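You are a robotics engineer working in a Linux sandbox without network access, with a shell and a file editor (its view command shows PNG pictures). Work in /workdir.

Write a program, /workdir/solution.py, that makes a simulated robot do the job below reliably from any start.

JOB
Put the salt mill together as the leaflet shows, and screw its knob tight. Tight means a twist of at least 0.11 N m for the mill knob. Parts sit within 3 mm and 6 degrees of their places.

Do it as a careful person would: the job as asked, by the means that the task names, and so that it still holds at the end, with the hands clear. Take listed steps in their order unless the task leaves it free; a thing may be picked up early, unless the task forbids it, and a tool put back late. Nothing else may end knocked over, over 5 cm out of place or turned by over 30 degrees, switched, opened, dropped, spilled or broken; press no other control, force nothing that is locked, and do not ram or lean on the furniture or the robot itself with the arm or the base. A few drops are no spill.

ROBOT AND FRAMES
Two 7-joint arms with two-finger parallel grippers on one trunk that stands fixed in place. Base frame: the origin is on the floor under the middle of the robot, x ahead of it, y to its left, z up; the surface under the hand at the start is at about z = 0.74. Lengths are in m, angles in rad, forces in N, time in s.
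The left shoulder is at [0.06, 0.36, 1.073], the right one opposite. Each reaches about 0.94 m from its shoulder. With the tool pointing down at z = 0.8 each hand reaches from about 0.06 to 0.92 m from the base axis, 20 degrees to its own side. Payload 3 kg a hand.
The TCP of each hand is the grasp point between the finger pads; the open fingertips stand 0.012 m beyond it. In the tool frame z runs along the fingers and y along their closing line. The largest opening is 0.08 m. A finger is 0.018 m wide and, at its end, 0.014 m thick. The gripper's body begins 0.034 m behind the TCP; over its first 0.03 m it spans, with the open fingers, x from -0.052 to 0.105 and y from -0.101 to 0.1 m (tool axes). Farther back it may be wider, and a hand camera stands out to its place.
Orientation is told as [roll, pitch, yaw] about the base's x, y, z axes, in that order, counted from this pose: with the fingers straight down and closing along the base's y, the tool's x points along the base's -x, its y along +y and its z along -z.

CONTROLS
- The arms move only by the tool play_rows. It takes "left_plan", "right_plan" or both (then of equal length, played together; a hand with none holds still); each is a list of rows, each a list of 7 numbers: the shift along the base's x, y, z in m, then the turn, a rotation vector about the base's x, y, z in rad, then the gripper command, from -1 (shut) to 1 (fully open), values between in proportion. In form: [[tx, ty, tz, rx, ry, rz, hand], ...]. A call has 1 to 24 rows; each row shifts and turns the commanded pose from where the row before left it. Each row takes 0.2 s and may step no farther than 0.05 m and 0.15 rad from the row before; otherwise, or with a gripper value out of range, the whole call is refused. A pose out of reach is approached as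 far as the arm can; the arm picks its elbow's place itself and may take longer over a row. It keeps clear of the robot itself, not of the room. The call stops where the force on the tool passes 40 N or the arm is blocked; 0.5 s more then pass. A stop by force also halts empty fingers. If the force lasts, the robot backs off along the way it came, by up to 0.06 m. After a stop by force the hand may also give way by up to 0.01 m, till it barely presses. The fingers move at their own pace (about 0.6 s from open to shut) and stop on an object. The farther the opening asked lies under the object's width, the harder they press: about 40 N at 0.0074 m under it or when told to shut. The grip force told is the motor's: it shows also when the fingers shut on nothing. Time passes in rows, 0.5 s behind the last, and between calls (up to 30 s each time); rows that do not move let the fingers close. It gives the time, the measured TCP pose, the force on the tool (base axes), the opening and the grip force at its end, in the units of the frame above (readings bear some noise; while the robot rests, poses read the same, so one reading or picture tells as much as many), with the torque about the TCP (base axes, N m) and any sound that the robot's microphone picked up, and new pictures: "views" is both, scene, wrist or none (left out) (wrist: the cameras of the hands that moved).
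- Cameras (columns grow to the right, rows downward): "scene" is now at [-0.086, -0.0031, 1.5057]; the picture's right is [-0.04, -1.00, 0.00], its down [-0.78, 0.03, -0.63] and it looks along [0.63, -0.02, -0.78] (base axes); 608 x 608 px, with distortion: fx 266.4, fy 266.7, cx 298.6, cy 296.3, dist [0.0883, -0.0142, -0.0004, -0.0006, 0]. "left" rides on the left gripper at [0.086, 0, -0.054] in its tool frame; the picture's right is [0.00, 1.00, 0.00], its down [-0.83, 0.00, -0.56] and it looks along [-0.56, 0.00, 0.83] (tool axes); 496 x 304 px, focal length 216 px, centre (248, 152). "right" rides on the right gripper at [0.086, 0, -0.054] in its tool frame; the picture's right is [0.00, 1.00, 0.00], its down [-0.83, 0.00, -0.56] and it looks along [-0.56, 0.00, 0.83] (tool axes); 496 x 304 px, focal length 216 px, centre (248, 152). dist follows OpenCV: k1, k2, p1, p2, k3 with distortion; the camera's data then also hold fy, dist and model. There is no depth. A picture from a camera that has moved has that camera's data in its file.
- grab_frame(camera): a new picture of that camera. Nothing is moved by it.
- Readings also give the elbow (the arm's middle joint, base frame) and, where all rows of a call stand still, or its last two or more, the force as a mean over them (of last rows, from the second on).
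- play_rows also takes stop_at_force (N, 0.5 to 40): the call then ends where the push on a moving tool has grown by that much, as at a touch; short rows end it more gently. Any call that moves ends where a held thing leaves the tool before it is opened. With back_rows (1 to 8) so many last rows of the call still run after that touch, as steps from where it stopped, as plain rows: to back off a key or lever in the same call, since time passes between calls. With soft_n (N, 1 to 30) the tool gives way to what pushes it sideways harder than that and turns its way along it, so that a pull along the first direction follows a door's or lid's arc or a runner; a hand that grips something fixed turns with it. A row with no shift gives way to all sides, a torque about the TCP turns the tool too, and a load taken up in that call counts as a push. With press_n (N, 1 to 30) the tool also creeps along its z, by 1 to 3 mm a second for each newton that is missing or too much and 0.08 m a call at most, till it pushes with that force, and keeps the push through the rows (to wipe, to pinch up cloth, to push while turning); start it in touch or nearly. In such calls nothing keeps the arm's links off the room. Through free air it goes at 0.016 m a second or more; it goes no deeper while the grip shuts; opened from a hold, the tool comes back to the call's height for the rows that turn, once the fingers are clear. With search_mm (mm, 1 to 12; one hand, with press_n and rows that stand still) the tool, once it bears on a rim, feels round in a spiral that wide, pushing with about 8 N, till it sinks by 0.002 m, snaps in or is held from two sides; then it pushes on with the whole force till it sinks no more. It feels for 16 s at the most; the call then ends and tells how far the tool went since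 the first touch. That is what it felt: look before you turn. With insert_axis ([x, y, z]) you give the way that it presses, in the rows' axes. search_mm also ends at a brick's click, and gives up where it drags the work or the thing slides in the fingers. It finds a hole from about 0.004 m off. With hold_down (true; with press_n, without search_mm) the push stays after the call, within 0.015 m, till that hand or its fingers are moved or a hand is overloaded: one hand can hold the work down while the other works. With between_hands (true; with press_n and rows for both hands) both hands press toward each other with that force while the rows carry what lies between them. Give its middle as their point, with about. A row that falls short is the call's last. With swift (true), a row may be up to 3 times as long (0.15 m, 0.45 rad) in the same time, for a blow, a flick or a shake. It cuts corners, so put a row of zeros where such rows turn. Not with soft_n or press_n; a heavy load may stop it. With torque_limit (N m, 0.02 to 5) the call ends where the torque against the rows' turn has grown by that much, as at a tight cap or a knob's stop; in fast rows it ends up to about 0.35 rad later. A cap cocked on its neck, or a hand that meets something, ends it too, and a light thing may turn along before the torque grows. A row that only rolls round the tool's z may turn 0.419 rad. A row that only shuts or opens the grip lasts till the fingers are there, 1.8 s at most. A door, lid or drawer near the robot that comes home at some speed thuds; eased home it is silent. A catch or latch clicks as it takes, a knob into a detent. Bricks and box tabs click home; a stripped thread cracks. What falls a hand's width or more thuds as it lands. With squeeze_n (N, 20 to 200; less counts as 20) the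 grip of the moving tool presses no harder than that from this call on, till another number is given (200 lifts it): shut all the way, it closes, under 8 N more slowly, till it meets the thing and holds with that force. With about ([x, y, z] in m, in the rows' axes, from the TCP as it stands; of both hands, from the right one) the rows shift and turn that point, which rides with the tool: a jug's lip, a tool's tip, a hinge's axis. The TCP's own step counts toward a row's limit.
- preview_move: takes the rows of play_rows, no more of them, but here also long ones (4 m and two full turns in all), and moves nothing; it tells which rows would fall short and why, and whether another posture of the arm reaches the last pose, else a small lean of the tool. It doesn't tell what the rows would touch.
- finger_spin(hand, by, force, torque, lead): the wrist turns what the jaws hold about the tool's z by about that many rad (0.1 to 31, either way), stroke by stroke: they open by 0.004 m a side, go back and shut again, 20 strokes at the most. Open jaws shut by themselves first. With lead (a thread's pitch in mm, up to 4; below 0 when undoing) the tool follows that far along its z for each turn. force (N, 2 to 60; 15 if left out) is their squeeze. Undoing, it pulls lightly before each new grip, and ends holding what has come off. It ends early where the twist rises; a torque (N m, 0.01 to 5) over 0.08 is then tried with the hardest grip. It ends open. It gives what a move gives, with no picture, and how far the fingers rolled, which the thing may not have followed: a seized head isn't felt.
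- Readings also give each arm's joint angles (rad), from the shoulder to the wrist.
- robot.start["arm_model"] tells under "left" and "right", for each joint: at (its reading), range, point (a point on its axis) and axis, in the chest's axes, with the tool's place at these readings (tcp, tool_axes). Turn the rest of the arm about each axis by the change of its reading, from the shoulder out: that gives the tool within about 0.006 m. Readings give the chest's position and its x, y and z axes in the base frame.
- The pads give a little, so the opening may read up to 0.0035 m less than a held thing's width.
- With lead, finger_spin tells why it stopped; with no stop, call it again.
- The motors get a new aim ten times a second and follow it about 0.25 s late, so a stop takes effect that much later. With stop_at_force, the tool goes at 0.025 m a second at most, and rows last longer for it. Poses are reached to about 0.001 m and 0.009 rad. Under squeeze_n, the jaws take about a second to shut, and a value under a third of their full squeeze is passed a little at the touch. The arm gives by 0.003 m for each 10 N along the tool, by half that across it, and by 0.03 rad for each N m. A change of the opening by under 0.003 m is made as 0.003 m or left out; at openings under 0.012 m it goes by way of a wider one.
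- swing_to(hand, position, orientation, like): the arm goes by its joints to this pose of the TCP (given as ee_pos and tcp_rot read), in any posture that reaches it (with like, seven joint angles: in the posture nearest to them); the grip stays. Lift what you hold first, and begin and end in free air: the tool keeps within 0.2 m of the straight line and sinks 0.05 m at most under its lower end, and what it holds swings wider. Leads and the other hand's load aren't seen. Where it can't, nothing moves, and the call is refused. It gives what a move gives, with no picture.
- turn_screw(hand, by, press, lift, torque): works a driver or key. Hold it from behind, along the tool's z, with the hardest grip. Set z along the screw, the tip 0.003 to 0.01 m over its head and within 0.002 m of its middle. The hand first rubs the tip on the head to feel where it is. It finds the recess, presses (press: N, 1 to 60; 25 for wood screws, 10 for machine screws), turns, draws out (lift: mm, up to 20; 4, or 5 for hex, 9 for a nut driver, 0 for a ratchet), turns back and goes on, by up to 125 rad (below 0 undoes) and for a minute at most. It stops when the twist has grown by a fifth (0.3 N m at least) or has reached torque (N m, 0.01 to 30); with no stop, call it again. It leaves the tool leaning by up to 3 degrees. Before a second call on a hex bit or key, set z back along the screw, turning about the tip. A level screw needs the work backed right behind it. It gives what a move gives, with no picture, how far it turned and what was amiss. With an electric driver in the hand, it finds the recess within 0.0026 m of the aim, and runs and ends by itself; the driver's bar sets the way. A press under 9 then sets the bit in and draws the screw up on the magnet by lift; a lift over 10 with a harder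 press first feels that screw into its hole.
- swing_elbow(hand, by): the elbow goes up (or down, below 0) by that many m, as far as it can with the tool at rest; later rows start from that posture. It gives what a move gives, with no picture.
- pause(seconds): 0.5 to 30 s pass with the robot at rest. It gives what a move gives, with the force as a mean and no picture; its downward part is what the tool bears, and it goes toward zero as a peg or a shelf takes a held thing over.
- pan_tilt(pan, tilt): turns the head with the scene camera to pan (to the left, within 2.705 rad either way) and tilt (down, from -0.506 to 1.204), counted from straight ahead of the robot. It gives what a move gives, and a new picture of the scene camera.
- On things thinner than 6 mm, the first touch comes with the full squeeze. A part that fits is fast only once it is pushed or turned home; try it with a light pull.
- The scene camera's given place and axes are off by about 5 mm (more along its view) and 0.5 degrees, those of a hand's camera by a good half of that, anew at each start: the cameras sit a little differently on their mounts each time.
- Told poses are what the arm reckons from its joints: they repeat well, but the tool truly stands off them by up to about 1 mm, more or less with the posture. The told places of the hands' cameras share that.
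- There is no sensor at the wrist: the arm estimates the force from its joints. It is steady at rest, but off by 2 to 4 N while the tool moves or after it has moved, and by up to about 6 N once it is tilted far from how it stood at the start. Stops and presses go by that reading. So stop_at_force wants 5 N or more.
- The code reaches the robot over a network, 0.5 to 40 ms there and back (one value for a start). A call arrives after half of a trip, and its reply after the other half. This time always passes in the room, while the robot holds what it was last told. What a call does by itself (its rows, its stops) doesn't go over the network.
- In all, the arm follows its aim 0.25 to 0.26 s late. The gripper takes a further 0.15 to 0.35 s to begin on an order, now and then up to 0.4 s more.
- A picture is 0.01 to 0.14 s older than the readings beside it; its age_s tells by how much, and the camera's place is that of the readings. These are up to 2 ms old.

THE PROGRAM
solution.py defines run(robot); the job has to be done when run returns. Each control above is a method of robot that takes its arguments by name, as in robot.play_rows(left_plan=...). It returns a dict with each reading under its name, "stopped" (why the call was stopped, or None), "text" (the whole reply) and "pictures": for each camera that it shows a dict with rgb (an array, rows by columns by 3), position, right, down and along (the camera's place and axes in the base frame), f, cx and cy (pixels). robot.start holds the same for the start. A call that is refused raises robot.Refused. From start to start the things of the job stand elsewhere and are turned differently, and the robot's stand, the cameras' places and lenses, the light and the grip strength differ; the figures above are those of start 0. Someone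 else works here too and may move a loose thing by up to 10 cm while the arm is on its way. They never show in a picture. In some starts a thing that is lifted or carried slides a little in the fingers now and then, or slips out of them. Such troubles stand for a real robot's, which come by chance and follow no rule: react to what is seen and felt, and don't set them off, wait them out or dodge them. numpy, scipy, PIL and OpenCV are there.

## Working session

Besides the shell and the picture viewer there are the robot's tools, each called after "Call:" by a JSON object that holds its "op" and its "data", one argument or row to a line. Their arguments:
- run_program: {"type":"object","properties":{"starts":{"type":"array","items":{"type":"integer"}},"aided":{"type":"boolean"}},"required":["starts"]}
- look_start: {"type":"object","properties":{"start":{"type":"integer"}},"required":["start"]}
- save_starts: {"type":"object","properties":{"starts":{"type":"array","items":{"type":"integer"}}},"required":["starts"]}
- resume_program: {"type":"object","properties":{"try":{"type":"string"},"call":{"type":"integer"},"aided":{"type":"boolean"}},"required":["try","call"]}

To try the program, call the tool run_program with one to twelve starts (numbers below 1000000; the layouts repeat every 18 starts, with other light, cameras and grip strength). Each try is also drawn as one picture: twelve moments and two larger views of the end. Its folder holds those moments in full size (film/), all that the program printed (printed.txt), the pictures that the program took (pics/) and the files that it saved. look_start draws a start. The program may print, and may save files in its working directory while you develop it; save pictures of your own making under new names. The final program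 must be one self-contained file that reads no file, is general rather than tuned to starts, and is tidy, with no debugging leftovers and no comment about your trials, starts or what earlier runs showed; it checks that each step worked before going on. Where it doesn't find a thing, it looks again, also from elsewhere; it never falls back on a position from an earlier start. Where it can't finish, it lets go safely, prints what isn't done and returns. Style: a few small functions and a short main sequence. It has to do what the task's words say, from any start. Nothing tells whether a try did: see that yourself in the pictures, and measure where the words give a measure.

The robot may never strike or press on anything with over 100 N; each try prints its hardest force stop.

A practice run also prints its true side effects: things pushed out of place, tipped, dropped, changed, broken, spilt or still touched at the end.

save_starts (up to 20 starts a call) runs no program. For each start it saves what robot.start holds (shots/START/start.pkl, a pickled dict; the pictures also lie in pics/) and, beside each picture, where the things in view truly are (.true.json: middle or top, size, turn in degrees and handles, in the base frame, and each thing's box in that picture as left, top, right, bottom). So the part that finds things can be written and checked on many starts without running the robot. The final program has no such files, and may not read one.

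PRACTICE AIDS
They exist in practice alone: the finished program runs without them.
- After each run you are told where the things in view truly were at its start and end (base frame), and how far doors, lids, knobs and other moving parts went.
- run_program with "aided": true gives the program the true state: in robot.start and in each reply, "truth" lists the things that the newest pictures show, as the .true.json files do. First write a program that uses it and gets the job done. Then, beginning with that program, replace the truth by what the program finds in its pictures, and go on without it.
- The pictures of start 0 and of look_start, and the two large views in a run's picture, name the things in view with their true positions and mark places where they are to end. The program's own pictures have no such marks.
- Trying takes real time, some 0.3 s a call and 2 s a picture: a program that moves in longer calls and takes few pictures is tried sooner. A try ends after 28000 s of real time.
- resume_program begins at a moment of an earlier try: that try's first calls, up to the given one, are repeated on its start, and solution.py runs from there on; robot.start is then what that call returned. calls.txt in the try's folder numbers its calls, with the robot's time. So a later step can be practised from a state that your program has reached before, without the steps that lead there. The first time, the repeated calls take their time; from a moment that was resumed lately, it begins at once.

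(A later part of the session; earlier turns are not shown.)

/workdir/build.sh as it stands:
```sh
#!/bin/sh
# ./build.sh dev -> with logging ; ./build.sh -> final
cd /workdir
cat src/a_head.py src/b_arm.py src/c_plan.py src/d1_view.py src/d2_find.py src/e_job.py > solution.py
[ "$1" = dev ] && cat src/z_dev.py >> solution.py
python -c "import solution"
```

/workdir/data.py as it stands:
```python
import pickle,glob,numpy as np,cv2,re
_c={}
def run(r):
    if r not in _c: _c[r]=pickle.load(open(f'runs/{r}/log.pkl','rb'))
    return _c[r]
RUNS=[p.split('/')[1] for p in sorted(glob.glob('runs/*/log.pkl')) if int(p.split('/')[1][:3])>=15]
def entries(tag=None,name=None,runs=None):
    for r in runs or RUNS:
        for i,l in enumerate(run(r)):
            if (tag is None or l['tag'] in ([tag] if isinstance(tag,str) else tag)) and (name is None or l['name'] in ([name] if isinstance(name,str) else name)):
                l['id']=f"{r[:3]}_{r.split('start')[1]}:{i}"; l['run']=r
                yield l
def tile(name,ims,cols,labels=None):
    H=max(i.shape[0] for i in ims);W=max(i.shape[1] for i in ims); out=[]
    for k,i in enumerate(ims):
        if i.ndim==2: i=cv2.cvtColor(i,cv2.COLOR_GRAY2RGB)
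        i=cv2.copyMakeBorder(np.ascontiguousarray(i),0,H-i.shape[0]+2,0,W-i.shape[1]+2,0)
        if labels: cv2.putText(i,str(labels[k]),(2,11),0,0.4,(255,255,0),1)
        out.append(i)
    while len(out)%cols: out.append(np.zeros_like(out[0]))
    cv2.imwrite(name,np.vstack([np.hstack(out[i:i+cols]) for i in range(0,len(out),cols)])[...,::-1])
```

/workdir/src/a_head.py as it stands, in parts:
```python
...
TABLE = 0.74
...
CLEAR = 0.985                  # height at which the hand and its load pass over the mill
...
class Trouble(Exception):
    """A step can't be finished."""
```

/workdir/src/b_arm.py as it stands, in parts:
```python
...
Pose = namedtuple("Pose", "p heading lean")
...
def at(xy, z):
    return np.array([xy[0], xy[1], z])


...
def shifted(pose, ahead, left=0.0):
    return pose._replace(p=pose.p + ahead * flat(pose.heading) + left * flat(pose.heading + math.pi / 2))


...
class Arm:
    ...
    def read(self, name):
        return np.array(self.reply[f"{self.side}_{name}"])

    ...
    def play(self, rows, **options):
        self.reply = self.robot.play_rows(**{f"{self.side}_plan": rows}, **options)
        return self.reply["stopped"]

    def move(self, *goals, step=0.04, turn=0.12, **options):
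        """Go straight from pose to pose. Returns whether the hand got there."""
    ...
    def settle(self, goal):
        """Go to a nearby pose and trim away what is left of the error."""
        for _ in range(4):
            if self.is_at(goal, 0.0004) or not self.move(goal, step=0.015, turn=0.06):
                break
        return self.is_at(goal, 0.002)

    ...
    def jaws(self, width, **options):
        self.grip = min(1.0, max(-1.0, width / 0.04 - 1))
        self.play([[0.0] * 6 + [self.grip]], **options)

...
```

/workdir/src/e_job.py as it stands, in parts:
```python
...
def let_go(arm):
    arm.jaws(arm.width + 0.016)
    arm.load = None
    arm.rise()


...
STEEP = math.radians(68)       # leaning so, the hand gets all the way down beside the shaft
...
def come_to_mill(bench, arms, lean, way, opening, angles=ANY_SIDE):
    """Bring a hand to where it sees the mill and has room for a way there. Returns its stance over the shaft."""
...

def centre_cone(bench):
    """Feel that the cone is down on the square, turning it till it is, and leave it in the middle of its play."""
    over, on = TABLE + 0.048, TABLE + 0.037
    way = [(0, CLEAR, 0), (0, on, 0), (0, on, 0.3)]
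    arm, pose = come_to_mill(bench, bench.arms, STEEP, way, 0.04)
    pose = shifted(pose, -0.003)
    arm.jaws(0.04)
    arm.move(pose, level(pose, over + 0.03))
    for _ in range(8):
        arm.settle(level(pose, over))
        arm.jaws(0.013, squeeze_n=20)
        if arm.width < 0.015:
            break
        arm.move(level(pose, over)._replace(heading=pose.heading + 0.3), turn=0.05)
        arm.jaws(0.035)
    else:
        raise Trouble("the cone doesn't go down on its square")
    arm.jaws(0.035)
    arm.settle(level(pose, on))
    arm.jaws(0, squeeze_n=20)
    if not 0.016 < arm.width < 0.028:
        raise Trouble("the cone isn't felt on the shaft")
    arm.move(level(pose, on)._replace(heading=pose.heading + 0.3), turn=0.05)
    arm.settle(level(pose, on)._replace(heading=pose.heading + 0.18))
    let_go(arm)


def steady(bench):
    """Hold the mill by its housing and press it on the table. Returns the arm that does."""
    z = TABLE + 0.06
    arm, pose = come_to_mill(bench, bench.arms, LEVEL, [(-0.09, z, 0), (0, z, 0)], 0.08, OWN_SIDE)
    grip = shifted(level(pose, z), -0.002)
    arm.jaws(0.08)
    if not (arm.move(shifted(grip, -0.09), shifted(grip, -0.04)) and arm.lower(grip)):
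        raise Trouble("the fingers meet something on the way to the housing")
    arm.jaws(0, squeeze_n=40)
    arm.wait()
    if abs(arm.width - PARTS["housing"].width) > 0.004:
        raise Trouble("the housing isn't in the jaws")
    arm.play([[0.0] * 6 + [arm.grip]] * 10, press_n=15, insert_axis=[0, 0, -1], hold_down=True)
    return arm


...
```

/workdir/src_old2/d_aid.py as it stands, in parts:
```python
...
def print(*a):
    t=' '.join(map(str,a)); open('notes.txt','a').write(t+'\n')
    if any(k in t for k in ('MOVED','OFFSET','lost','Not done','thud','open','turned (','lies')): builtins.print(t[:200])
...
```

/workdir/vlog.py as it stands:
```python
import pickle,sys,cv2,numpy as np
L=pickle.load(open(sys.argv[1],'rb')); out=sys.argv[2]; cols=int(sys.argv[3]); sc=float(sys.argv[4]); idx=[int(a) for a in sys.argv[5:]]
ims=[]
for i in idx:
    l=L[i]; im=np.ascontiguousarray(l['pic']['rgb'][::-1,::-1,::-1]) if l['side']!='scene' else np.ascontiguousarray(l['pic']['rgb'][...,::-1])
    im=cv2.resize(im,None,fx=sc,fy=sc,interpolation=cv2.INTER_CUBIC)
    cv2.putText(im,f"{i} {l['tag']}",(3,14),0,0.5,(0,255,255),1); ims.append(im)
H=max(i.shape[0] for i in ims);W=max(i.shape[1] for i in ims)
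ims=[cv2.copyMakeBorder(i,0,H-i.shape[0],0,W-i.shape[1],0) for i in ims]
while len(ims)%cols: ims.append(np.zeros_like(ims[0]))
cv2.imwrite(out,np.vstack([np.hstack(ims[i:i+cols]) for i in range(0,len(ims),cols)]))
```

```bash
cd /workdir && python - <<'E'
s=open('src/e_job.py').read()
a=s.index('def centre_cone('); b=s.index('def steady(')
s=s[:a]+'''def centre_cone(bench):
    """Feel that the cone is down on the square, turning it till it is, and leave it in the middle of its play."""
    over, on = TABLE + 0.048, TABLE + 0.037
    arm, pose = come_to_mill(bench, bench.arms, STEEP, [(0, CLEAR, 0), (0, on, 0), (0, on, 0.3)], 0.04)

    def beside(z, turn=0.0):
        return shifted(Pose(at(pose.p, z), pose.heading + turn, STEEP), -0.003)

    arm.jaws(0.04)
    arm.move(beside(CLEAR), beside(over + 0.03))
    for _ in range(8):
        arm.settle(beside(over))
        arm.jaws(0.013, squeeze_n=20)
        if arm.width < 0.015:
            break
        arm.move(beside(over, 0.3), turn=0.05)
        arm.jaws(0.035)
    else:
        raise Trouble("the cone doesn't go down on its square")
    arm.jaws(0.035)
    arm.settle(beside(on))
    arm.jaws(0, squeeze_n=20)
    if not (arm.move(beside(on, 0.3), turn=0.05) and arm.settle(beside(on, 0.18)) and 0.016 < arm.width < 0.028):
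        raise Trouble("the cone isn't felt on the shaft")
    let_go(arm)


'''+s[b:]
open('src/e_job.py','w').write(s)
E
./build.sh dev
```

```text
(no output)
```

Call:
{"op": "run_program", "data": {
  "starts": [14,17],
  "aided": true
}}

```text
start 14: the program ran to its end; ended at 706 s after 534 calls; force stops 0; side effects: none; picture: runs/031_start14/film.png
truly, at the start (base frame, m): mill foot middle [0.544, 0.117, 0.821], turned 177.0 degrees; grinding cone middle [0.716, -0.152, 0.749], turned 130.0 degrees; grinding ring middle [0.709, -0.438, 0.75], turned -85.0 degrees; mill spring middle [0.624, -0.096, 0.749], turned 41.0 degrees; mill housing middle [0.718, -0.289, 0.765], turned 176.0 degrees; clear barrel middle [0.603, -0.223, 0.77], turned 8.0 degrees; barrel plate middle [0.688, -0.075, 0.747], turned 60.0 degrees; mill head middle [0.709, 0.177, 0.753], turned -17.0 degrees; mill knob middle [0.508, -0.281, 0.749], turned -126.0 degrees
truly, at the end (base frame, m): mill foot middle [0.543, 0.117, 0.821], turned 178.0 degrees; mill housing middle [0.544, 0.117, 0.779], turned -175.0 degrees; clear barrel middle [0.544, 0.117, 0.827], turned 8.0 degrees; barrel plate middle [0.544, 0.117, 0.858], turned 65.0 degrees; mill head middle [0.543, 0.117, 0.879], turned -12.0 degrees; mill knob middle [0.809, -0.348, 0.752], turned -171.0 degrees; pourer block middle [0.555, 0.78, 0.751], turned -90.0 degrees
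95s cone off square 2.0 z 0.754
105s [12] TROUBLE in [('put_on', 'ring'), ('pick', 'ring'), ('approach', 'ring'), ('sight', 'ring')] Trouble("the ring isn't where it was")
223s [27] SLID? spring ([ 0.0002  0.0003 -0.0206], 0.6931)
225s [28] SLID? spring ([ 0.0001  0.0005 -0.0202], 0.6641)
445s     play_rows ['heard: thud', 'stopped in row 8 (right hand): the held thing left the tool; the commanded pose is now the measured one']
445s [55] TROUBLE in [('put_on', 'knob'), ('pick', 'knob')] Trouble("the knob isn't in the jaws")
474s [59] TROUBLE in [('put_on', 'knob'), ('pick', 'knob'), ('approach', 'knob')] Trouble('no hand has room to work at [ 0.81 -0.35]')
506s [63] TROUBLE in [('put_on', 'knob'), ('pick', 'knob'), ('approach', 'knob')] Trouble('no hand has room to work at [ 0.81 -0.35]')
585s [74] TROUBLE in [('put_on', 'knob'), ('pick', 'knob'), ('approach', 'knob'), ('sight', 'knob')] Trouble("the knob isn't where it was")
616s [78] TROUBLE in [('put_on', 'knob'), ('pick', 'knob'), ('approach', 'knob')] Trouble('no hand has room to work at [ 0.81 -0.35]')
641s SWING left [0.33 0.62 1.1 ] [-0.55 -0.57 -0.19  2.54 -0.12  1.17  0.04] [-0.55 -0.57 -0.19  2.54 -0.11  1.17  0.03] []
676s SWING left [0.33 0.62 1.1 ] [-0.55 -0.57 -0.2   2.54 -0.11  1.17  0.04] [-0.55 -0.57 -0.19  2.54 -0.11  1.17  0.03] []
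700s [89] TROUBLE in [('put_on', 'knob'), ('pick', 'knob'), ('approach', 'knob'), ('sight', 'knob')] Trouble("the knob isn't where it was")
Stopped, as the knob isn't where it was. Not done: fit the knob.
end 90 pictures {'cone': 0.754, 'spring': 0.773}

start 17: the program ran to its end; ended at 851 s after 530 calls; force stops 0; side effects: none; picture: runs/031_start17/film.png
truly, at the start (base frame, m): mill foot middle [0.765, -0.317, 0.821], turned -87.0 degrees; grinding cone middle [0.685, 0.069, 0.749], turned 146.0 degrees; grinding ring middle [0.54, -0.353, 0.75], turned -78.0 degrees; mill spring middle [0.668, -0.267, 0.749], turned -52.0 degrees; mill housing middle [0.657, -0.348, 0.765], turned -140.0 degrees; clear barrel middle [0.566, -0.049, 0.77], turned 96.0 degrees; barrel plate middle [0.53, -0.17, 0.747], turned -47.0 degrees; mill head middle [0.557, 0.168, 0.753], turned 8.0 degrees; mill knob middle [0.613, -0.201, 0.749], turned 75.0 degrees; salt mill leaflet middle [0.889, -0.026, 0.873], turned -80.0 degrees
truly, at the end (base frame, m): mill foot middle [0.421, -0.001, 0.821], turned -44.0 degrees; grinding ring middle [0.421, -0.001, 0.764], turned -72.0 degrees; mill housing middle [0.421, -0.001, 0.779], turned -138.0 degrees; clear barrel middle [0.422, -0.001, 0.827], turned 96.0 degrees; barrel plate middle [0.421, -0.001, 0.858], turned -39.0 degrees; mill head middle [0.421, -0.001, 0.879], turned 7.0 degrees; mill knob middle [0.421, -0.001, 0.901], turned 16.0 degrees; pourer block middle [0.555, 0.78, 0.751], turned -90.0 degrees
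135s cone off square 2.0 z 0.754
675s     play_rows ['left hand out of reach, approached as far as the arm can: row 14 (row 14: joint 2, 7 at its end (1 is at the shoulder); short by 0.001 m and 0.105 rad)']
677s     play_rows ['left hand out of reach, approached as far as the arm can: row 1 (row 1: joint 2, 7 at its end (1 is at the shoulder); short by 0.001 m and 0.105 rad)']
678s     play_rows ['left hand out of reach, approached as far as the arm can: row 1 (row 1: joint 2, 7 at its end (1 is at the shoulder); short by 0.001 m and 0.122 rad)']
680s     play_rows ['left hand out of reach, approached as far as the arm can: row 1 (row 1: joint 2, 7 at its end (1 is at the shoulder); short by 0.001 m and 0.122 rad)']
681s [61] TROUBLE in [('screw_knob', ''), ('locate_knob', '')] Trouble("the knob isn't seen on the shaft")
691s SWING left [0.33 0.62 1.1 ] [-0.55 -0.57 -0.19  2.54 -0.11  1.17  0.03] [-0.56 -0.57 -0.19  2.54 -0.11  1.17  0.03] []
748s SWING left [0.33 0.62 1.1 ] [-0.55 -0.57 -0.19  2.54 -0.11  1.17  0.03] [-0.56 -0.57 -0.19  2.54 -0.11  1.17  0.03] []
end 77 pictures {'cone': 0.754, 'spring': 0.773}
```

```bash
cd /workdir && sed -n '/approach knob/,$p' runs/031_start14/notes.txt | cut -c1-250 | head -50; echo; grep -n -B6 -A3 "TROUBLE" runs/031_start14/notes.txt | head -14| cut -c1-330; echo; sed -n '/approach knob/,$p' runs/031_start17/notes.txt | cut -c1-200
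```

```text
434s     [55] approach knob -> (right ([ 0.5075 -0.2811  0.8022] h145 l45) w0.0525, ([ 0.5072 -0.2811  0.757 ] h145 l45))  | [0.508, -0.281] z0.74 t0 y-126.0
445s     play_rows ['heard: thud', 'stopped in row 8 (right hand): the held thing left the tool; the commanded pose is now the measured one']
445s [55] TROUBLE in [('put_on', 'knob'), ('pick', 'knob')] Trouble("the knob isn't in the jaws")
450s   [55] withdraw  -> None  | [0.543, 0.117] z0.74 t0 y178.0
474s   [59] find_card  -> [ 0.8296 -0.1452 -0.0316]  | [0.543, 0.117] z0.74 t0 y178.0
474s   [59] find_front  -> 0.2350  | [0.543, 0.117] z0.74 t0 y178.0
474s   [59] find_parts  -> {foot:([0.5425 0.1175], 0.9791), knob:([ 0.81  -0.345], 0.5607)}  | [0.543, 0.117] z0.74 t0 y178.0
474s   [59] survey  -> None  | [0.543, 0.117] z0.74 t0 y178.0
474s [59] TROUBLE in [('put_on', 'knob'), ('pick', 'knob'), ('approach', 'knob')] Trouble('no hand has room to work at [ 0.81 -0.35]')
482s   [59] withdraw  -> None  | [0.543, 0.117] z0.74 t0 y178.0
506s   [63] find_card  -> [ 0.8296 -0.1452 -0.0348]  | [0.543, 0.117] z0.74 t0 y178.0
506s   [63] find_front  -> 0.2350  | [0.543, 0.117] z0.74 t0 y178.0
506s   [63] find_parts  -> {foot:([0.545  0.1125], 0.9612), knob:([ 0.8075 -0.3475], 0.5732)}  | [0.543, 0.117] z0.74 t0 y178.0
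506s   [63] survey  -> None  | [0.543, 0.117] z0.74 t0 y178.0
506s [63] TROUBLE in [('put_on', 'knob'), ('pick', 'knob'), ('approach', 'knob')] Trouble('no hand has room to work at [ 0.81 -0.35]')
513s   [63] withdraw  -> None  | [0.543, 0.117] z0.74 t0 y178.0
537s   [67] find_card  -> [ 0.8296 -0.1452 -0.0316]  | [0.543, 0.117] z0.74 t0 y178.0
537s   [67] find_front  -> 0.2350  | [0.543, 0.117] z0.74 t0 y178.0
537s   [67] find_parts  -> {foot:([0.5425 0.12  ], 0.9717)}  | [0.543, 0.117] z0.74 t0 y178.0
575s   [73] find_card  -> [ 0.8304 -0.1404 -0.038 ]  | [0.543, 0.117] z0.74 t0 y178.0
575s   [73] find_front  -> 0.2350  | [0.543, 0.117] z0.74 t0 y178.0
575s   [73] find_parts  -> {foot:([0.5425 0.12  ], 0.9717), knob:([ 0.8075 -0.3475], 0.5492)}  | [0.543, 0.117] z0.74 t0 y178.0
575s   [73] survey  -> None  | [0.543, 0.117] z0.74 t0 y178.0
585s [74] TROUBLE in [('put_on', 'knob'), ('pick', 'knob'), ('approach', 'knob'), ('sight', 'knob')] Trouble("the knob isn't where it was")
591s   [74] withdraw  -> None  | [0.543, 0.117] z0.74 t0 y178.0
616s   [78] find_card  -> [ 0.8296 -0.1452 -0.0284]  | [0.543, 0.117] z0.74 t0 y178.0
616s   [78] find_front  -> 0.2350  | [0.543, 0.117] z0.74 t0 y178.0
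616s   [78] find_parts  -> {foot:([0.545  0.1125], 0.9609), knob:([ 0.8075 -0.3475], 0.5939)}  | [0.543, 0.117] z0.74 t0 y178.0
616s   [78] survey  -> None  | [0.543, 0.117] z0.74 t0 y178.0
616s [78] TROUBLE in [('put_on', 'knob'), ('pick', 'knob'), ('approach', 'knob')] Trouble('no hand has room to work at [ 0.81 -0.35]')
623s   [78] withdraw  -> None  | [0.543, 0.117] z0.74 t0 y178.0
641s SWING left [0.33 0.62 1.1 ] [-0.55 -0.57 -0.19  2.54 -0.12  1.17  0.04] [-0.55 -0.57 -0.19  2.54 -0.11  1.17  0.03] []
650s   [82] find_card  -> [ 0.8296 -0.1452 -0.0316]  | [0.543, 0.117] z0.74 t0 y178.0
650s   [82] find_front  -> 0.2350  | [0.543, 0.117] z0.74 t0 y178.0
650s   [82] find_parts  -> {foot:([0.545  0.1175], 0.9691)}  | [0.543, 0.117] z0.74 t0 y178.0
676s SWING left [0.33 0.62 1.1 ] [-0.55 -0.57 -0.2   2.54 -0.11  1.17  0.04] [-0.55 -0.57 -0.19  2.54 -0.11  1.17  0.03] []
690s   [88] find_card  -> [ 0.8296 -0.142  -0.038 ]  | [0.543, 0.117] z0.74 t0 y178.0
690s   [88] find_front  -> 0.2350  | [0.543, 0.117] z0.74 t0 y178.0
690s   [88] find_parts  -> {foot:([0.545  0.1175], 0.9691), knob:([ 0.8075 -0.3475], 0.5795)}  | [0.543, 0.117] z0.74 t0 y178.0
690s   [88] survey  -> None  | [0.543, 0.117] z0.74 t0 y178.0
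700s [89] TROUBLE in [('put_on', 'knob'), ('pick', 'knob'), ('approach', 'knob'), ('sight', 'knob')] Trouble("the knob isn't where it was")
706s   [89] withdraw  -> None  | [0.543, 0.117] z0.74 t0 y178.0

19-71s   [9] put_on cone -> None  | [0.544, 0.117] z0.754 t0 y80.0
20-74s     [10] sight foot -> 0.0008 right ([ 0.5763 -0.0047  0.985 ] h105 l68) w0.0409 | [0.544, 0.117] z0.74 t0 y177.0
21-74s    [10] come_to_mill  -> (right ([ 0.5763 -0.0047  0.985 ] h105 l68) w0.0409, ([0.5439 0.1151 0.985 ] h104 l68))  | [0.544, 0.117] z0.74 t0 y177.0
22-95s   [10] centre_cone  -> None  | [0.543, 0.117] z0.74 t0 y178.0
23-95s cone off square 2.0 z 0.754
24-103s      [11] sight ring -> 0.0031 right ([ 0.7103 -0.4423  0.9852] h98 l45) w0.0661 | [0.709, -0.438] z0.74 t0 y-85.0
25:105s [12] TROUBLE in [('put_on', 'ring'), ('pick', 'ring'), ('approach', 'ring'), ('sight', 'ring')] Trouble("the ring isn't where it was")
26-113s   [12] withdraw  -> None  | [0.543, 0.117] z0.74 t0 y178.0
27-136s   [16] find_card  -> [ 0.8296 -0.1452 -0.0316]  | [0.543, 0.117] z0.74 t0 y178.0
28-136s   [16] find_front  -> 0.2350  | [0.543, 0.117] z0.74 t0 y178.0
--
125-420s   [53] find_seat head -> -0.0007  | [0.543, 0.117] z0.866 t0 y-12.0
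126-420s   [53] check_seat head -> None  | [0.543, 0.117] z0.866 t0 y-12.0
127-431s      [54] sight knob -> 0.0019 right ([ 0.51   -0.2828  0.9849] h145 l45) w0.0525 | [0.508, -0.281] z0.74 t0 y-126.0

441s     [49] approach knob -> (right ([ 0.6126 -0.1995  0.802 ] h121 l45) w0.0522, ([ 0.6129 -0.1993  0.757 ] h121 l45))  | [0.613, -0.201] z0.74 t0 y75.0
452s    [49] pick knob -> right ([ 0.6132 -0.1999  0.985 ] h121 l45) w0.0253  | [0.614, -0.201] z0.969 t0 y75.0
455s     [50] sight foot -> 0.0013 right ([ 0.4817 -0.1085  0.9858] h120 l45) w0.0253 | [0.421, -0.002] z0.74 t0 y-44.0
455s    [50] come_to_mill  -> (right ([ 0.4817 -0.1085  0.9858] h120 l45) w0.0253, ([0.4191 0.001  0.985 ] h120 l45))  | [0.421, -0.002] z0.74 t0 y-44.0
457s     [51] find_tip  -> [ 4.2e-01 -2.0e-04]  | [0.421, -0.002] z0.74 t0 y-44.0
457s     [51] find_held knob -> ([ 0.0002 -0.0004 -0.017 ], 0.4309)  | [0.391, -0.069] z0.921 t0 y73.0
460s     [52] find_tip  -> [ 0.4202 -0.0007]  | [0.421, -0.002] z0.74 t0 y-44.0
460s     [52] find_held knob -> ([ 0.     -0.0004 -0.017 ], 0.3736)  | [0.494, -0.009] z0.922 t0 y74.0
460s     [52] aim  -> ([ 4.201e-01 -1.000e-04  9.200e-01] h120 l45) right ([ 0.4937 -0.0078  0.9382] h120 l45) w0.0253 | [0.494, -0.009] z0.922 t0 y74.0
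467s     play_rows ["stopped in row 3 (right hand): the force on the tool changed by as much as was asked; the commanded pose now lies on the row's line, as far along as the tool got"]
467s    [52] thread  -> None right ([ 0.4198 -0.001   0.9141] h120 l45) w0.0253 | [0.42, -0.002] z0.898 t0 y73.0
469s   [52] put_on knob -> None  | [0.421, -0.002] z0.898 t0 y74.0
472s      [53] sight foot -> 0.0010 right ([ 0.4831 -0.1093  0.9852] h120 l82) w0.0413 | [0.421, -0.002] z0.74 t0 y-44.0
472s     [53] come_to_mill  -> (right ([ 0.4831 -0.1093  0.9852] h120 l82) w0.0413, ([4.202e-01 5.000e-04 9.850e-01] h120 l82))  | [0.421, -0.002] z0.74 t0 y-44.0
483s    [53] steady  -> right ([ 0.4212 -0.0019  0.8005] h120 l82) w0.0558  | [0.421, -0.002] z0.74 t0 y-44.0
492s    [54] find_knob  -> [ 4.236e-01 -6.000e-04  8.950e-01]  | [0.421, -0.002] z0.74 t0 y-44.0
496s    [55] find_knob  -> None  | [0.421, -0.002] z0.74 t0 y-44.0
499s    [56] find_knob  -> None  | [0.421, -0.002] z0.74 t0 y-44.0
502s    [57] find_knob  -> [ 4.24e-01 -7.00e-04  8.95e-01]  | [0.421, -0.002] z0.74 t0 y-44.0
502s    [57] locate_knob  -> [ 4.233e-01 -8.000e-04  8.956e-01] left ([0.4201 0.0011 0.9453] h182 l-0) w0.0498 | [0.421, -0.002] z0.74 t0 y-44.0
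577s     finger_spin ['fingers rolled: 19.548', 'strokes: 7']
639s     finger_spin ['fingers rolled: 16.406', 'strokes: 6']
665s     finger_spin ['fingers rolled: 2.182', 'strokes: 3', 'stopped: the twist at the wrist rose to the torque asked for']
675s     play_rows ['left hand out of reach, approached as far as the arm can: row 14 (row 14: joint 2, 7 at its end (1 is at the shoulder); short by 0.001 m and 0.105 rad)']
676s    [58] find_knob  -> [ 0.4197 -0.0043  0.895 ]  | [0.421, -0.001] z0.74 t0 y-44.0
677s     play_rows ['left hand out of reach, approached as far as the arm can: row 1 (row 1: joint 2, 7 at its end (1 is at the shoulder); short by 0.001 m and 0.105 rad)']
678s    [59] find_knob  -> [ 0.4195 -0.0043  0.895 ]  | [0.421, -0.001] z0.74 t0 y-44.0
678s     play_rows ['left hand out of reach, approached as far as the arm can: row 1 (row 1: joint 2, 7 at its end (1 is at the shoulder); short by 0.001 m and 0.122 rad)']
680s    [60] find_knob  -> [ 0.419  -0.0043  0.895 ]  | [0.421, -0.001] z0.74 t0 y-44.0
680s     play_rows ['left hand out of reach, approached as far as the arm can: row 1 (row 1: joint 2, 7 at its end (1 is at the shoulder); short by 0.001 m and 0.122 rad)']
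681s    [61] find_knob  -> [ 0.4193 -0.0042  0.895 ]  | [0.421, -0.001] z0.74 t0 y-44.0
681s [61] TROUBLE in [('screw_knob', ''), ('locate_knob', '')] Trouble("the knob isn't seen on the shaft")
691s SWING left [0.33 0.62 1.1 ] [-0.55 -0.57 -0.19  2.54 -0.11  1.17  0.03] [-0.56 -0.57 -0.19  2.54 -0.11  1.17  0.03] []
699s   [61] withdraw  -> None  | [0.421, -0.001] z0.74 t0 y-44.0
723s   [65] find_card  -> [ 0.7942 -0.0388  0.1844]  | [0.421, -0.001] z0.74 t0 y-44.0
723s   [65] find_front  -> 0.2350  | [0.421, -0.001] z0.74 t0 y-44.0
723s   [65] find_parts  -> {foot:([ 0.4225 -0.    ], 0.9691)}  | [0.421, -0.001] z0.74 t0 y-44.0
748s SWING left [0.33 0.62 1.1 ] [-0.55 -0.57 -0.19  2.54 -0.11  1.17  0.03] [-0.56 -0.57 -0.19  2.54 -0.11  1.17  0.03] []
762s   [71] find_card  -> [ 0.795  -0.0404  0.1844]  | [0.421, -0.001] z0.74 t0 y-44.0
762s   [71] find_front  -> 0.2350  | [0.421, -0.001] z0.74 t0 y-44.0
762s   [71] find_parts  -> {foot:([0.4225 0.0025], 0.9820)}  | [0.421, -0.001] z0.74 t0 y-44.0
762s   [71] survey  -> None  | [0.421, -0.001] z0.74 t0 y-44.0
774s      [72] sight foot -> 0.0028 left ([0.4853 0.1102 0.9853] h240 l82) w0.0795 | [0.421, -0.001] z0.74 t0 y-44.0
774s     [72] come_to_mill  -> (left ([0.4853 0.1102 0.9853] h240 l82) w0.0795, ([ 4.218e-01 -2.000e-04  9.850e-01] h240 l82))  | [0.421, -0.001] z0.74 t0 y-44.0
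784s    [72] steady  -> left ([0.4223 0.0012 0.7997] h240 l82) w0.0560  | [0.421, -0.001] z0.74 t0 y-44.0
794s    [73] find_knob  -> [ 0.4197 -0.0034  0.895 ]  | [0.421, -0.001] z0.74 t0 y-44.0
798s    [74] find_knob  -> [4.176e-01 3.000e-04 8.950e-01]  | [0.421, -0.001] z0.74 t0 y-44.0
798s    [74] locate_knob  -> [ 4.204e-01 -6.000e-04  8.915e-01] right ([ 4.218e-01 -1.000e-04  9.453e-01] h164 l-0) w0.0498 | [0.421, -0.001] z0.74 t0 y-44.0
820s     finger_spin ['fingers rolled: 0.367', 'strokes: 2', 'stopped: the twist at the wrist rose to the torque asked for']
830s    [75] find_knob  -> [ 0.4198 -0.0038  0.895 ]  | [0.421, -0.001] z0.74 t0 y-44.0
834s    [76] find_knob  -> [ 4.176e-01 -1.000e-04  8.950e-01]  | [0.421, -0.001] z0.74 t0 y-44.0
834s    [76] locate_knob  -> [ 0.4204 -0.0009  0.8914] right ([ 0.4228 -0.0013  0.9454] h164 l0) w0.0500 | [0.421, -0.001] z0.74 t0 y-44.0
834s   [76] screw_knob  -> None  | [0.421, -0.001] z0.74 t0 y-44.0
851s   [76] withdraw  -> None  | [0.421, -0.001] z0.74 t0 y-44.0
```

View /workdir/runs/031_start14/film.png

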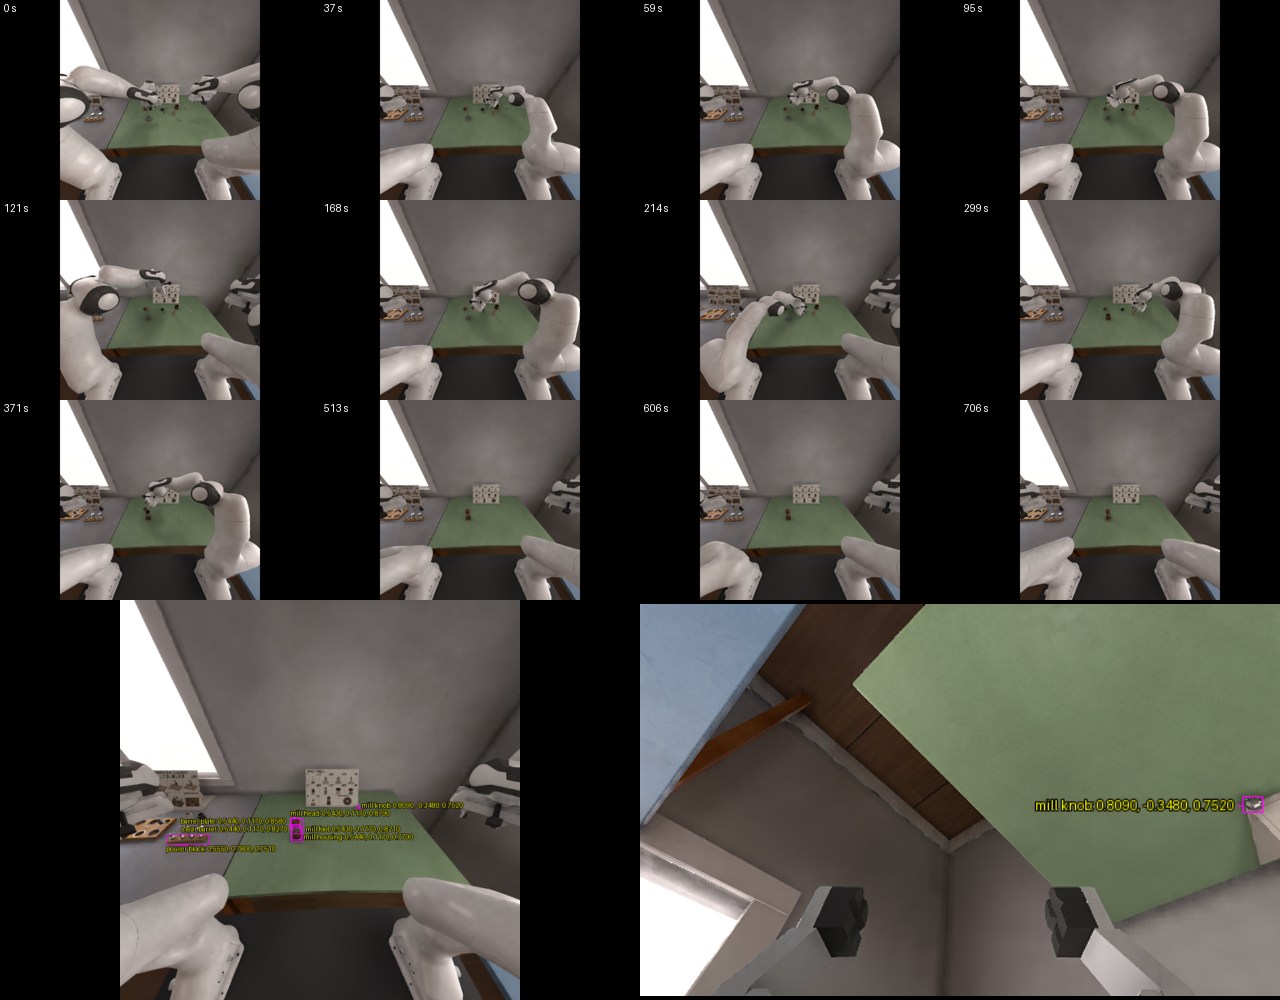

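```bash
cd /workdir && python vlog.py runs/031_start17/log.pkl /tmp/a.png 3 0.9 51 54 55 56 57 58 73 74 75 && python - <<'E'
from data import *
L=run('031_start14')
for i in (56,57,58,59,74): print(i,L[i]['seen'],L[i]['truth']['knob'])
L=run('030_start15')
for i,l in enumerate(L): print(i,l['tag'],l['name'],l['seen'],{k:(v['tilt'],v['centre']) for k,v in l['truth'].items() if v['tilt']>3 and k!='card'})
E
cat runs/030_start15/printed.txt | cut -c1-200 | head -40; tail -60 runs/030_start15/solution.py
```

```text
56 ['foot', 'cone', 'ring', 'housing', 'barrel', 'plate', 'head', 'knob'] {'name': 'mill knob', 'centre': [0.809, -0.348, 0.752], 'size': [0.026, 0.026, 0.018], 'yaw': -171.0, 'tilt': 90, 'foot_top_z': [0.735, 0.769]}
57 ['foot', 'cone', 'ring', 'housing', 'barrel', 'plate', 'head', 'knob', 'card'] {'name': 'mill knob', 'centre': [0.809, -0.348, 0.752], 'size': [0.026, 0.026, 0.018], 'yaw': -171.0, 'tilt': 90, 'foot_top_z': [0.735, 0.769]}
58 ['foot', 'cone', 'ring', 'housing', 'barrel', 'plate', 'head', 'knob'] {'name': 'mill knob', 'centre': [0.809, -0.348, 0.752], 'size': [0.026, 0.026, 0.018], 'yaw': -171.0, 'tilt': 90, 'foot_top_z': [0.735, 0.769]}
59 ['foot', 'cone', 'ring', 'housing', 'barrel', 'plate', 'head', 'knob', 'card'] {'name': 'mill knob', 'centre': [0.809, -0.348, 0.752], 'size': [0.026, 0.026, 0.018], 'yaw': -171.0, 'tilt': 90, 'foot_top_z': [0.735, 0.769]}
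74 ['foot', 'cone', 'ring', 'housing', 'barrel', 'plate', 'head', 'knob', 'card'] {'name': 'mill knob', 'centre': [0.809, -0.348, 0.752], 'size': [0.026, 0.026, 0.018], 'yaw': -171.0, 'tilt': 90, 'foot_top_z': [0.735, 0.769]}
0 survey  ['foot', 'cone', 'ring', 'spring', 'housing', 'barrel', 'plate', 'head', 'knob'] {}
1 survey  ['foot', 'cone', 'ring', 'spring', 'housing', 'barrel', 'plate', 'head', 'knob'] {}
2 survey  ['foot', 'cone', 'ring', 'spring', 'housing', 'barrel', 'plate', 'head', 'knob'] {}
3 survey  ['foot', 'cone', 'ring', 'spring', 'housing', 'barrel', 'plate', 'head', 'knob'] {}
4   ['foot', 'cone', 'ring', 'spring', 'housing', 'barrel', 'plate', 'head', 'knob', 'card'] {}
5   ['foot', 'cone', 'ring', 'spring', 'housing', 'barrel', 'plate', 'head', 'knob', 'card'] {}
6 flipped 2.427 plate ['foot', 'cone', 'ring', 'spring', 'housing', 'barrel', 'plate', 'head', 'knob'] {}
7 flipped 2.427 plate ['foot', 'cone', 'ring', 'spring', 'housing', 'barrel', 'plate', 'head', 'knob'] {}
8 flipped 2.427 plate ['foot', 'cone', 'ring', 'spring', 'housing', 'barrel', 'plate', 'head', 'knob'] {}
9 flipped 2.427 plate ['foot', 'cone', 'ring', 'spring', 'housing', 'barrel', 'plate', 'head', 'knob'] {}
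10 flipped 2.427 plate ['foot', 'cone', 'ring', 'spring', 'housing', 'barrel', 'plate', 'head', 'knob'] {}
11 flipped 2.427 plate ['foot', 'cone', 'ring', 'spring', 'housing', 'barrel', 'plate', 'head', 'knob'] {}
12   ['foot', 'cone', 'ring', 'spring', 'housing', 'barrel', 'plate', 'head', 'knob', 'card'] {}
13   ['foot', 'cone', 'ring', 'spring', 'housing', 'barrel', 'plate', 'head', 'knob', 'card'] {}
14   ['foot', 'cone', 'ring', 'spring', 'housing', 'barrel', 'plate', 'head', 'knob', 'card'] {}
15   ['foot', 'cone', 'ring', 'spring', 'housing', 'barrel', 'plate', 'head', 'knob', 'card'] {}
16 flipped 2.190 head [] {'head': (177, [0.419, -0.15, 0.754])}
17 flipped 2.190 head [] {'head': (177, [0.419, -0.15, 0.754])}
18 flipped 2.190 head [] {'head': (177, [0.419, -0.15, 0.754])}
19 flipped 2.190 head [] {'head': (177, [0.419, -0.15, 0.754])}
20 flipped 2.190 head [] {'head': (177, [0.419, -0.15, 0.754])}
21 flipped 2.190 head [] {'head': (177, [0.419, -0.15, 0.754])}
22   [] {'head': (177, [0.419, -0.15, 0.754])}
23   [] {'head': (177, [0.419, -0.15, 0.754])}
24 lying 5.730 cone [] {'head': (177, [0.419, -0.15, 0.754])}
25 lying 5.730 cone [] {'head': (177, [0.419, -0.15, 0.754])}
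26 lying 5.730 cone [] {'head': (177, [0.419, -0.15, 0.754])}
27 lying 5.730 cone [] {'head': (177, [0.419, -0.15, 0.754])}
28 lying 5.730 cone [] {'head': (177, [0.419, -0.15, 0.754])}
29   [] {'head': (177, [0.419, -0.15, 0.754])}
30   [] {'head': (177, [0.419, -0.15, 0.754])}
31 lying 5.535 ring [] {'head': (177, [0.419, -0.15, 0.754])}
32 lying 5.535 ring [] {'head': (177, [0.419, -0.15, 0.754])}
33 lying 5.535 ring [] {'head': (177, [0.419, -0.15, 0.754])}
34 lying 5.535 ring [] {'head': (177, [0.419, -0.15, 0.754])}
35 lying 5.535 ring [] {'head': (177, [0.419, -0.15, 0.754])}
36   [] {'head': (177, [0.419, -0.15, 0.754])}
37   [] {'head': (177, [0.419, -0.15, 0.754])}
38 lying 5.371 knob [] {'head': (177, [0.419, -0.15, 0.754])}
39 lying 5.371 knob [] {'head': (177, [0.419, -0.15, 0.754])}
40 lying 5.371 knob [] {'head': (177, [0.419, -0.15, 0.754])}
41 lying 5.371 knob [] {'head': (177, [0.419, -0.15, 0.754])}
42 lying 5.371 knob [] {'head': (177, [0.419, -0.15, 0.754])}
43 lying 5.371 knob [] {'head': (177, [0.419, -0.15, 0.754])}
44   [] {'head': (177, [0.419, -0.15, 0.754])}
45   [] {'head': (177, [0.419, -0.15, 0.754])}
46 lying 5.078 housing [] {'head': (177, [0.419, -0.15, 0.754])}
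47 lying 5.078 housing [] {'head': (177, [0.419, -0.15, 0.754])}
48 lying 5.078 housing [] {'head': (177, [0.419, -0.15, 0.754])}
49 lying 5.078 housing [] {'head': (177, [0.419, -0.15, 0.754])}
50 lying 5.078 housing [] {'head': (177, [0.419, -0.15, 0.754])}
51 lying 5.078 housing [] {'head': (177, [0.419, -0.15, 0.754])}
52   [] {'head': (177, [0.419, -0.15, 0.754])}
53   [] {'head': (177, [0.419, -0.15, 0.754])}
54   [] {'head': (177, [0.419, -0.15, 0.754])}
55   [] {'head': (177, [0.419, -0.15, 0.754])}
56 lying 5.625 barrel [] {'head': (177, [0.419, -0.15, 0.754])}
57 lying 5.625 barrel [] {'head': (177, [0.419, -0.15, 0.754])}
58 lying 5.625 barrel [] {'head': (177, [0.419, -0.15, 0.754])}
59 lying 5.625 barrel [] {'head': (177, [0.419, -0.15, 0.754])}
60 lying 5.625 barrel [] {'head': (177, [0.419, -0.15, 0.754])}
66s     play_rows ['the right wrist leant on something, up to 40 N', 'stopped in row 4 (right hand): the arm was blocked (hand on something outside); the commanded pose is now the measured one']
68s     play_rows ['the right wrist leant on something, up to 43 N', 'hardest press of base, trunk or arm so far: 42 N', 'stopped in row 3 (right hand): the arm was blocked (hand on something outside)
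plate flipped [0.375, -0.07, 0.747] 0 109.0 139
head flipped [0.419, -0.15, 0.754] 177 -5.0 125
200s     play_rows ['right hand out of reach, approached as far as the arm can: row 6 (row 6: the arm is stretched; short by 0.02 m and 0.0 rad)', 'hardest press of base, trunk or arm so far: 42 N']
202s     play_rows ['right hand out of reach, approached as far as the arm can: row 1 (row 1: the arm is stretched; short by 0.028 m and 0.105 rad)', 'hardest press of base, trunk or arm so far: 42 N'
204s     play_rows ['right hand out of reach, approached as far as the arm can: row 1 (row 1: the arm is stretched; short by 0.022 m and 0.105 rad)', 'hardest press of base, trunk or arm so far: 42 N'
206s     play_rows ['right hand out of reach, approached as far as the arm can: row 1 (row 1: the arm is stretched; short by 0.013 m and 0.105 rad)', 'hardest press of base, trunk or arm so far: 42 N'
208s     play_rows ['right hand out of reach, approached as far as the arm can: row 2 (row 2: the arm is stretched; short by 0.012 m and 0.0 rad)', 'hardest press of base, trunk or arm so far: 42 N']
the right hand has no clear way
cone lying [0.834, -0.017, 0.749] 0 -106.0 328
257s     play_rows ['right hand out of reach, approached as far as the arm can: row 10 (row 10: the arm is stretched; short by 0.009 m and 0.0 rad)', 'hardest press of base, trunk or arm so far: 42 N'
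259s     play_rows ['right hand out of reach, approached as far as the arm can: row 1 (row 1: the arm is stretched; short by 0.023 m and 0.105 rad)', 'hardest press of base, trunk or arm so far: 42 N'
261s     play_rows ['right hand out of reach, approached as far as the arm can: row 2 (row 2: the arm is stretched; short by 0.02 m and 0.122 rad)', 'hardest press of base, trunk or arm so far: 42 N']
263s     play_rows ['right hand out of reach, approached as far as the arm can: row 1 (row 1: the arm is stretched; short by 0.009 m and 0.087 rad)', 'hardest press of base, trunk or arm so far: 42 N'
265s     play_rows ['right hand out of reach, approached as far as the arm can: row 2 (row 2: the arm is stretched; short by 0.013 m and 0.0 rad)', 'hardest press of base, trunk or arm so far: 42 N']
the right hand has no clear way
ring lying [0.819, -0.413, 0.75] 0 5.0 317
266s     play_rows ['right hand out of reach, approached as far as the arm can: row 2 (row 2: the arm is stretched; short by 0.021 m and 0.0 rad)', 'hardest press of base, trunk or arm so far: 42 N']
267s     play_rows ['right hand out of reach, approached as far as the arm can: row 2 (row 2: the arm is stretched; short by 0.021 m and 0.0 rad)', 'hardest press of base, trunk or arm so far: 42 N']
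spring the right hand has no clear way
269s     play_rows ['right hand out of reach, approached as far as the arm can: row 1 (row 1: the arm is stretched; short by 0.011 m and 0.0 rad)', 'hardest press of base, trunk or arm so far: 42 N']
knob lying [0.675, -0.212, 0.749] 0 14.0 308
385s     play_rows ['right hand out of reach, approached as far as the arm can: row 5 (row 5: the arm is stretched; short by 0.002 m and 0.052 rad)', 'hardest press of base, trunk or arm so far: 42 N'
housing lying [0.708, -0.367, 0.765] 0 5.0 291
441s     play_rows ['right hand out of reach, approached as far as the arm can: row 1 (row 1: the arm is stretched; short by 0.006 m and 0.0 rad)', 'hardest press of base, trunk or arm so far: 42 N']
the right hand has no clear way
447s     play_rows ['right hand out of reach, approached as far as the arm can: row 2 (row 2: the arm is stretched; short by 0.005 m and 0.017 rad)', 'hardest press of base, trunk or arm so far: 42 N'
450s     play_rows ['right hand out of reach, approached as far as the arm can: row 2 (row 2: the arm is stretched; short by 0.036 m and 0.122 rad)', 'hardest press of base, trunk or arm so far: 42 N'
barrel lying [0.608, -0.162, 0.77] 0 45.0 322
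end 61 pictures {'cone': 0.74, 'spring': 0.74}
    f=globals()[name]
    def g(*a,**k):
        n=k.get('name') or next((x for x in a if isinstance(x,str)),''); arm=next((x for x in a if isinstance(x,Arm)),None)
        push=not name.startswith(('find','refine'))
        if push: STACK.append((name,n))
        try:
            r=f(*a,**k); t=TRUTH.get(n or (arm and arm.load) or 'foot')
            if name!='find_parts' or len(a[0])>1: note(' '*len(STACK),f'[{len(LOG)-1}]',name,n,'->',_fmt(r),_fmt(arm) if arm else '',f"| {t['centre'][:2]} z{t['foot_top_z'][0]} t{t['tilt']} y{t['yaw']}" if t else '')
            if name=='centre_cone' and 'cone' in TRUTH: note('cone off square',(TRUTH['cone']['yaw']-TRUTH['foot']['yaw']+45)%90-45,'z',TRUTH['cone']['foot_top_z'][0],loud=True)
            if name=='find_held' and np.linalg.norm(r[0]+PARTS[n].grasp*UP)>0.002: note(f'[{len(LOG)-1}] SLID?',n,_fmt(r),loud=True)
            if name=='sight' and r>0.012: note('MOVED',n,round(r,3),loud=True)
            return r
        except Exception as e:
            if not getattr(e,'told',0): e.told=1; note(f'[{len(LOG)-1}] TROUBLE in',[s for s in STACK],repr(e),loud=True)
            raise
        finally:
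            if push: STACK.pop()
    globals()[name]=g
for _n in 'survey sight approach pick put_aside come_to_mill aim thread put_on check_seat centre_cone steady set_knob screw_knob withdraw find_parts find_tip find_held find_seat find_card find_front'.split(): _wrap(_n)
_run=run; _Bench=Bench
def Bench(robot):
    b=_Bench(robot); robot.arm.update({a.side:a for a in b.arms}); return b
def run(robot):
    try: _run(Spy(robot))
    except Exception: builtins.print(traceback.format_exc())
    finally: pickle.dump(LOG,open('log.pkl','wb')); builtins.print('end',len(LOG),'pictures',{n:t['foot_top_z'][0] for n,t in TRUTH.items() if n in('cone','spring')})
def _run(robot):
    b=Bench(robot); survey(b)
    def shots(n,state,h,place):
        STACK.append((f'{state} {h:.3f}',n)); arm=b.latest.arm; arm.jaws(0.08); c=place
        base=math.pi+arm.bearing(c)
        for dh,lean,z,back in ((1.2,LEAN,CLEAR,0),(1.2,LEAN,0.84,0),(0.2,LEAN,0.84,0),(0.2,0,0.84,0),(-0.8,0.3,0.87,0.0),(0,0.6,1.1,-0.05)):
            try:
                p=shifted(Pose(at(c,z),base+dh*arm.sign,lean),-back)
                if z>=CLEAR: travel(b,arm,p)
                else: arm.move(p)
                arm.look(); c=np.array(TRUTH[n]['centre'][:2]); b.places[n]=c
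            except Trouble as e: print(e)
        t=TRUTH[n]; print(n,state,t['centre'],t['tilt'],t['yaw'],round(math.degrees(h)))
        STACK.pop(); arm.rise()
    def turn(n,zc,by,place,z):
        for k in range(3):
            c=at(b.places[n],zc)
            arm,p=b.stance(b.arms,c[:2],[-0.44,-0.2,0],[(0,CLEAR,0),(0,c[2],0)],opening(n),[n])
            call_up(b,arm,p); arm.jaws(opening(n)); arm.look(); arm.move(level(p,c[2]+0.05)); arm.wait(2); arm.look()
            b.places[n]=np.array(TRUTH[n]['centre'][:2])
            if math.dist(b.places[n],c[:2])<0.006: break
        p=p._replace(p=at(b.places[n],c[2])); arm.settle(level(p,c[2]+0.03))
        arm.lower(p); arm.jaws(0,squeeze_n=25); arm.wait(); arm.load=n; arm.rise()
        q=Pose(at(place,CLEAR),math.pi+arm.bearing(place)+arm.sign*1.5,p.lean+by); travel(b,arm,q._replace(lean=0.5)); arm.move(q)
        arm.move(level(q,TABLE+z+0.03)); arm.lower(level(q,TABLE+z)); arm.jaws(arm.width+0.02); arm.load=None; arm.wait(1); arm.rise()
        b.places[n]=place; return q.heading
    spots=iter([(0.42,0.0),(0.42,-0.14),(0.42,0.14),(0.52,0.07),(0.52,-0.07),(0.6,0.0),(0.52,-0.22),(0.56,0.2)])
    for n in ('plate','head','cone','ring','spring','knob','housing','barrel'):
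        P=PARTS[n]; place=np.array(next(spots))
        try:
            c=TABLE+max(0.016,P.height-0.018)
            if n in('plate','head'): h=turn(n,c,2.0,place,0.06); shots(n,'flipped',h,place); continue
            h=turn(n,c,math.pi/2-0.1*(P.radius<0.015),place,max(0.028 if P.radius<0.015 else 0.034,P.radius)); shots(n,'lying',h+math.pi,place)
        except (Trouble,robot.Refused) as e: print(n,e); withdraw(b)
```

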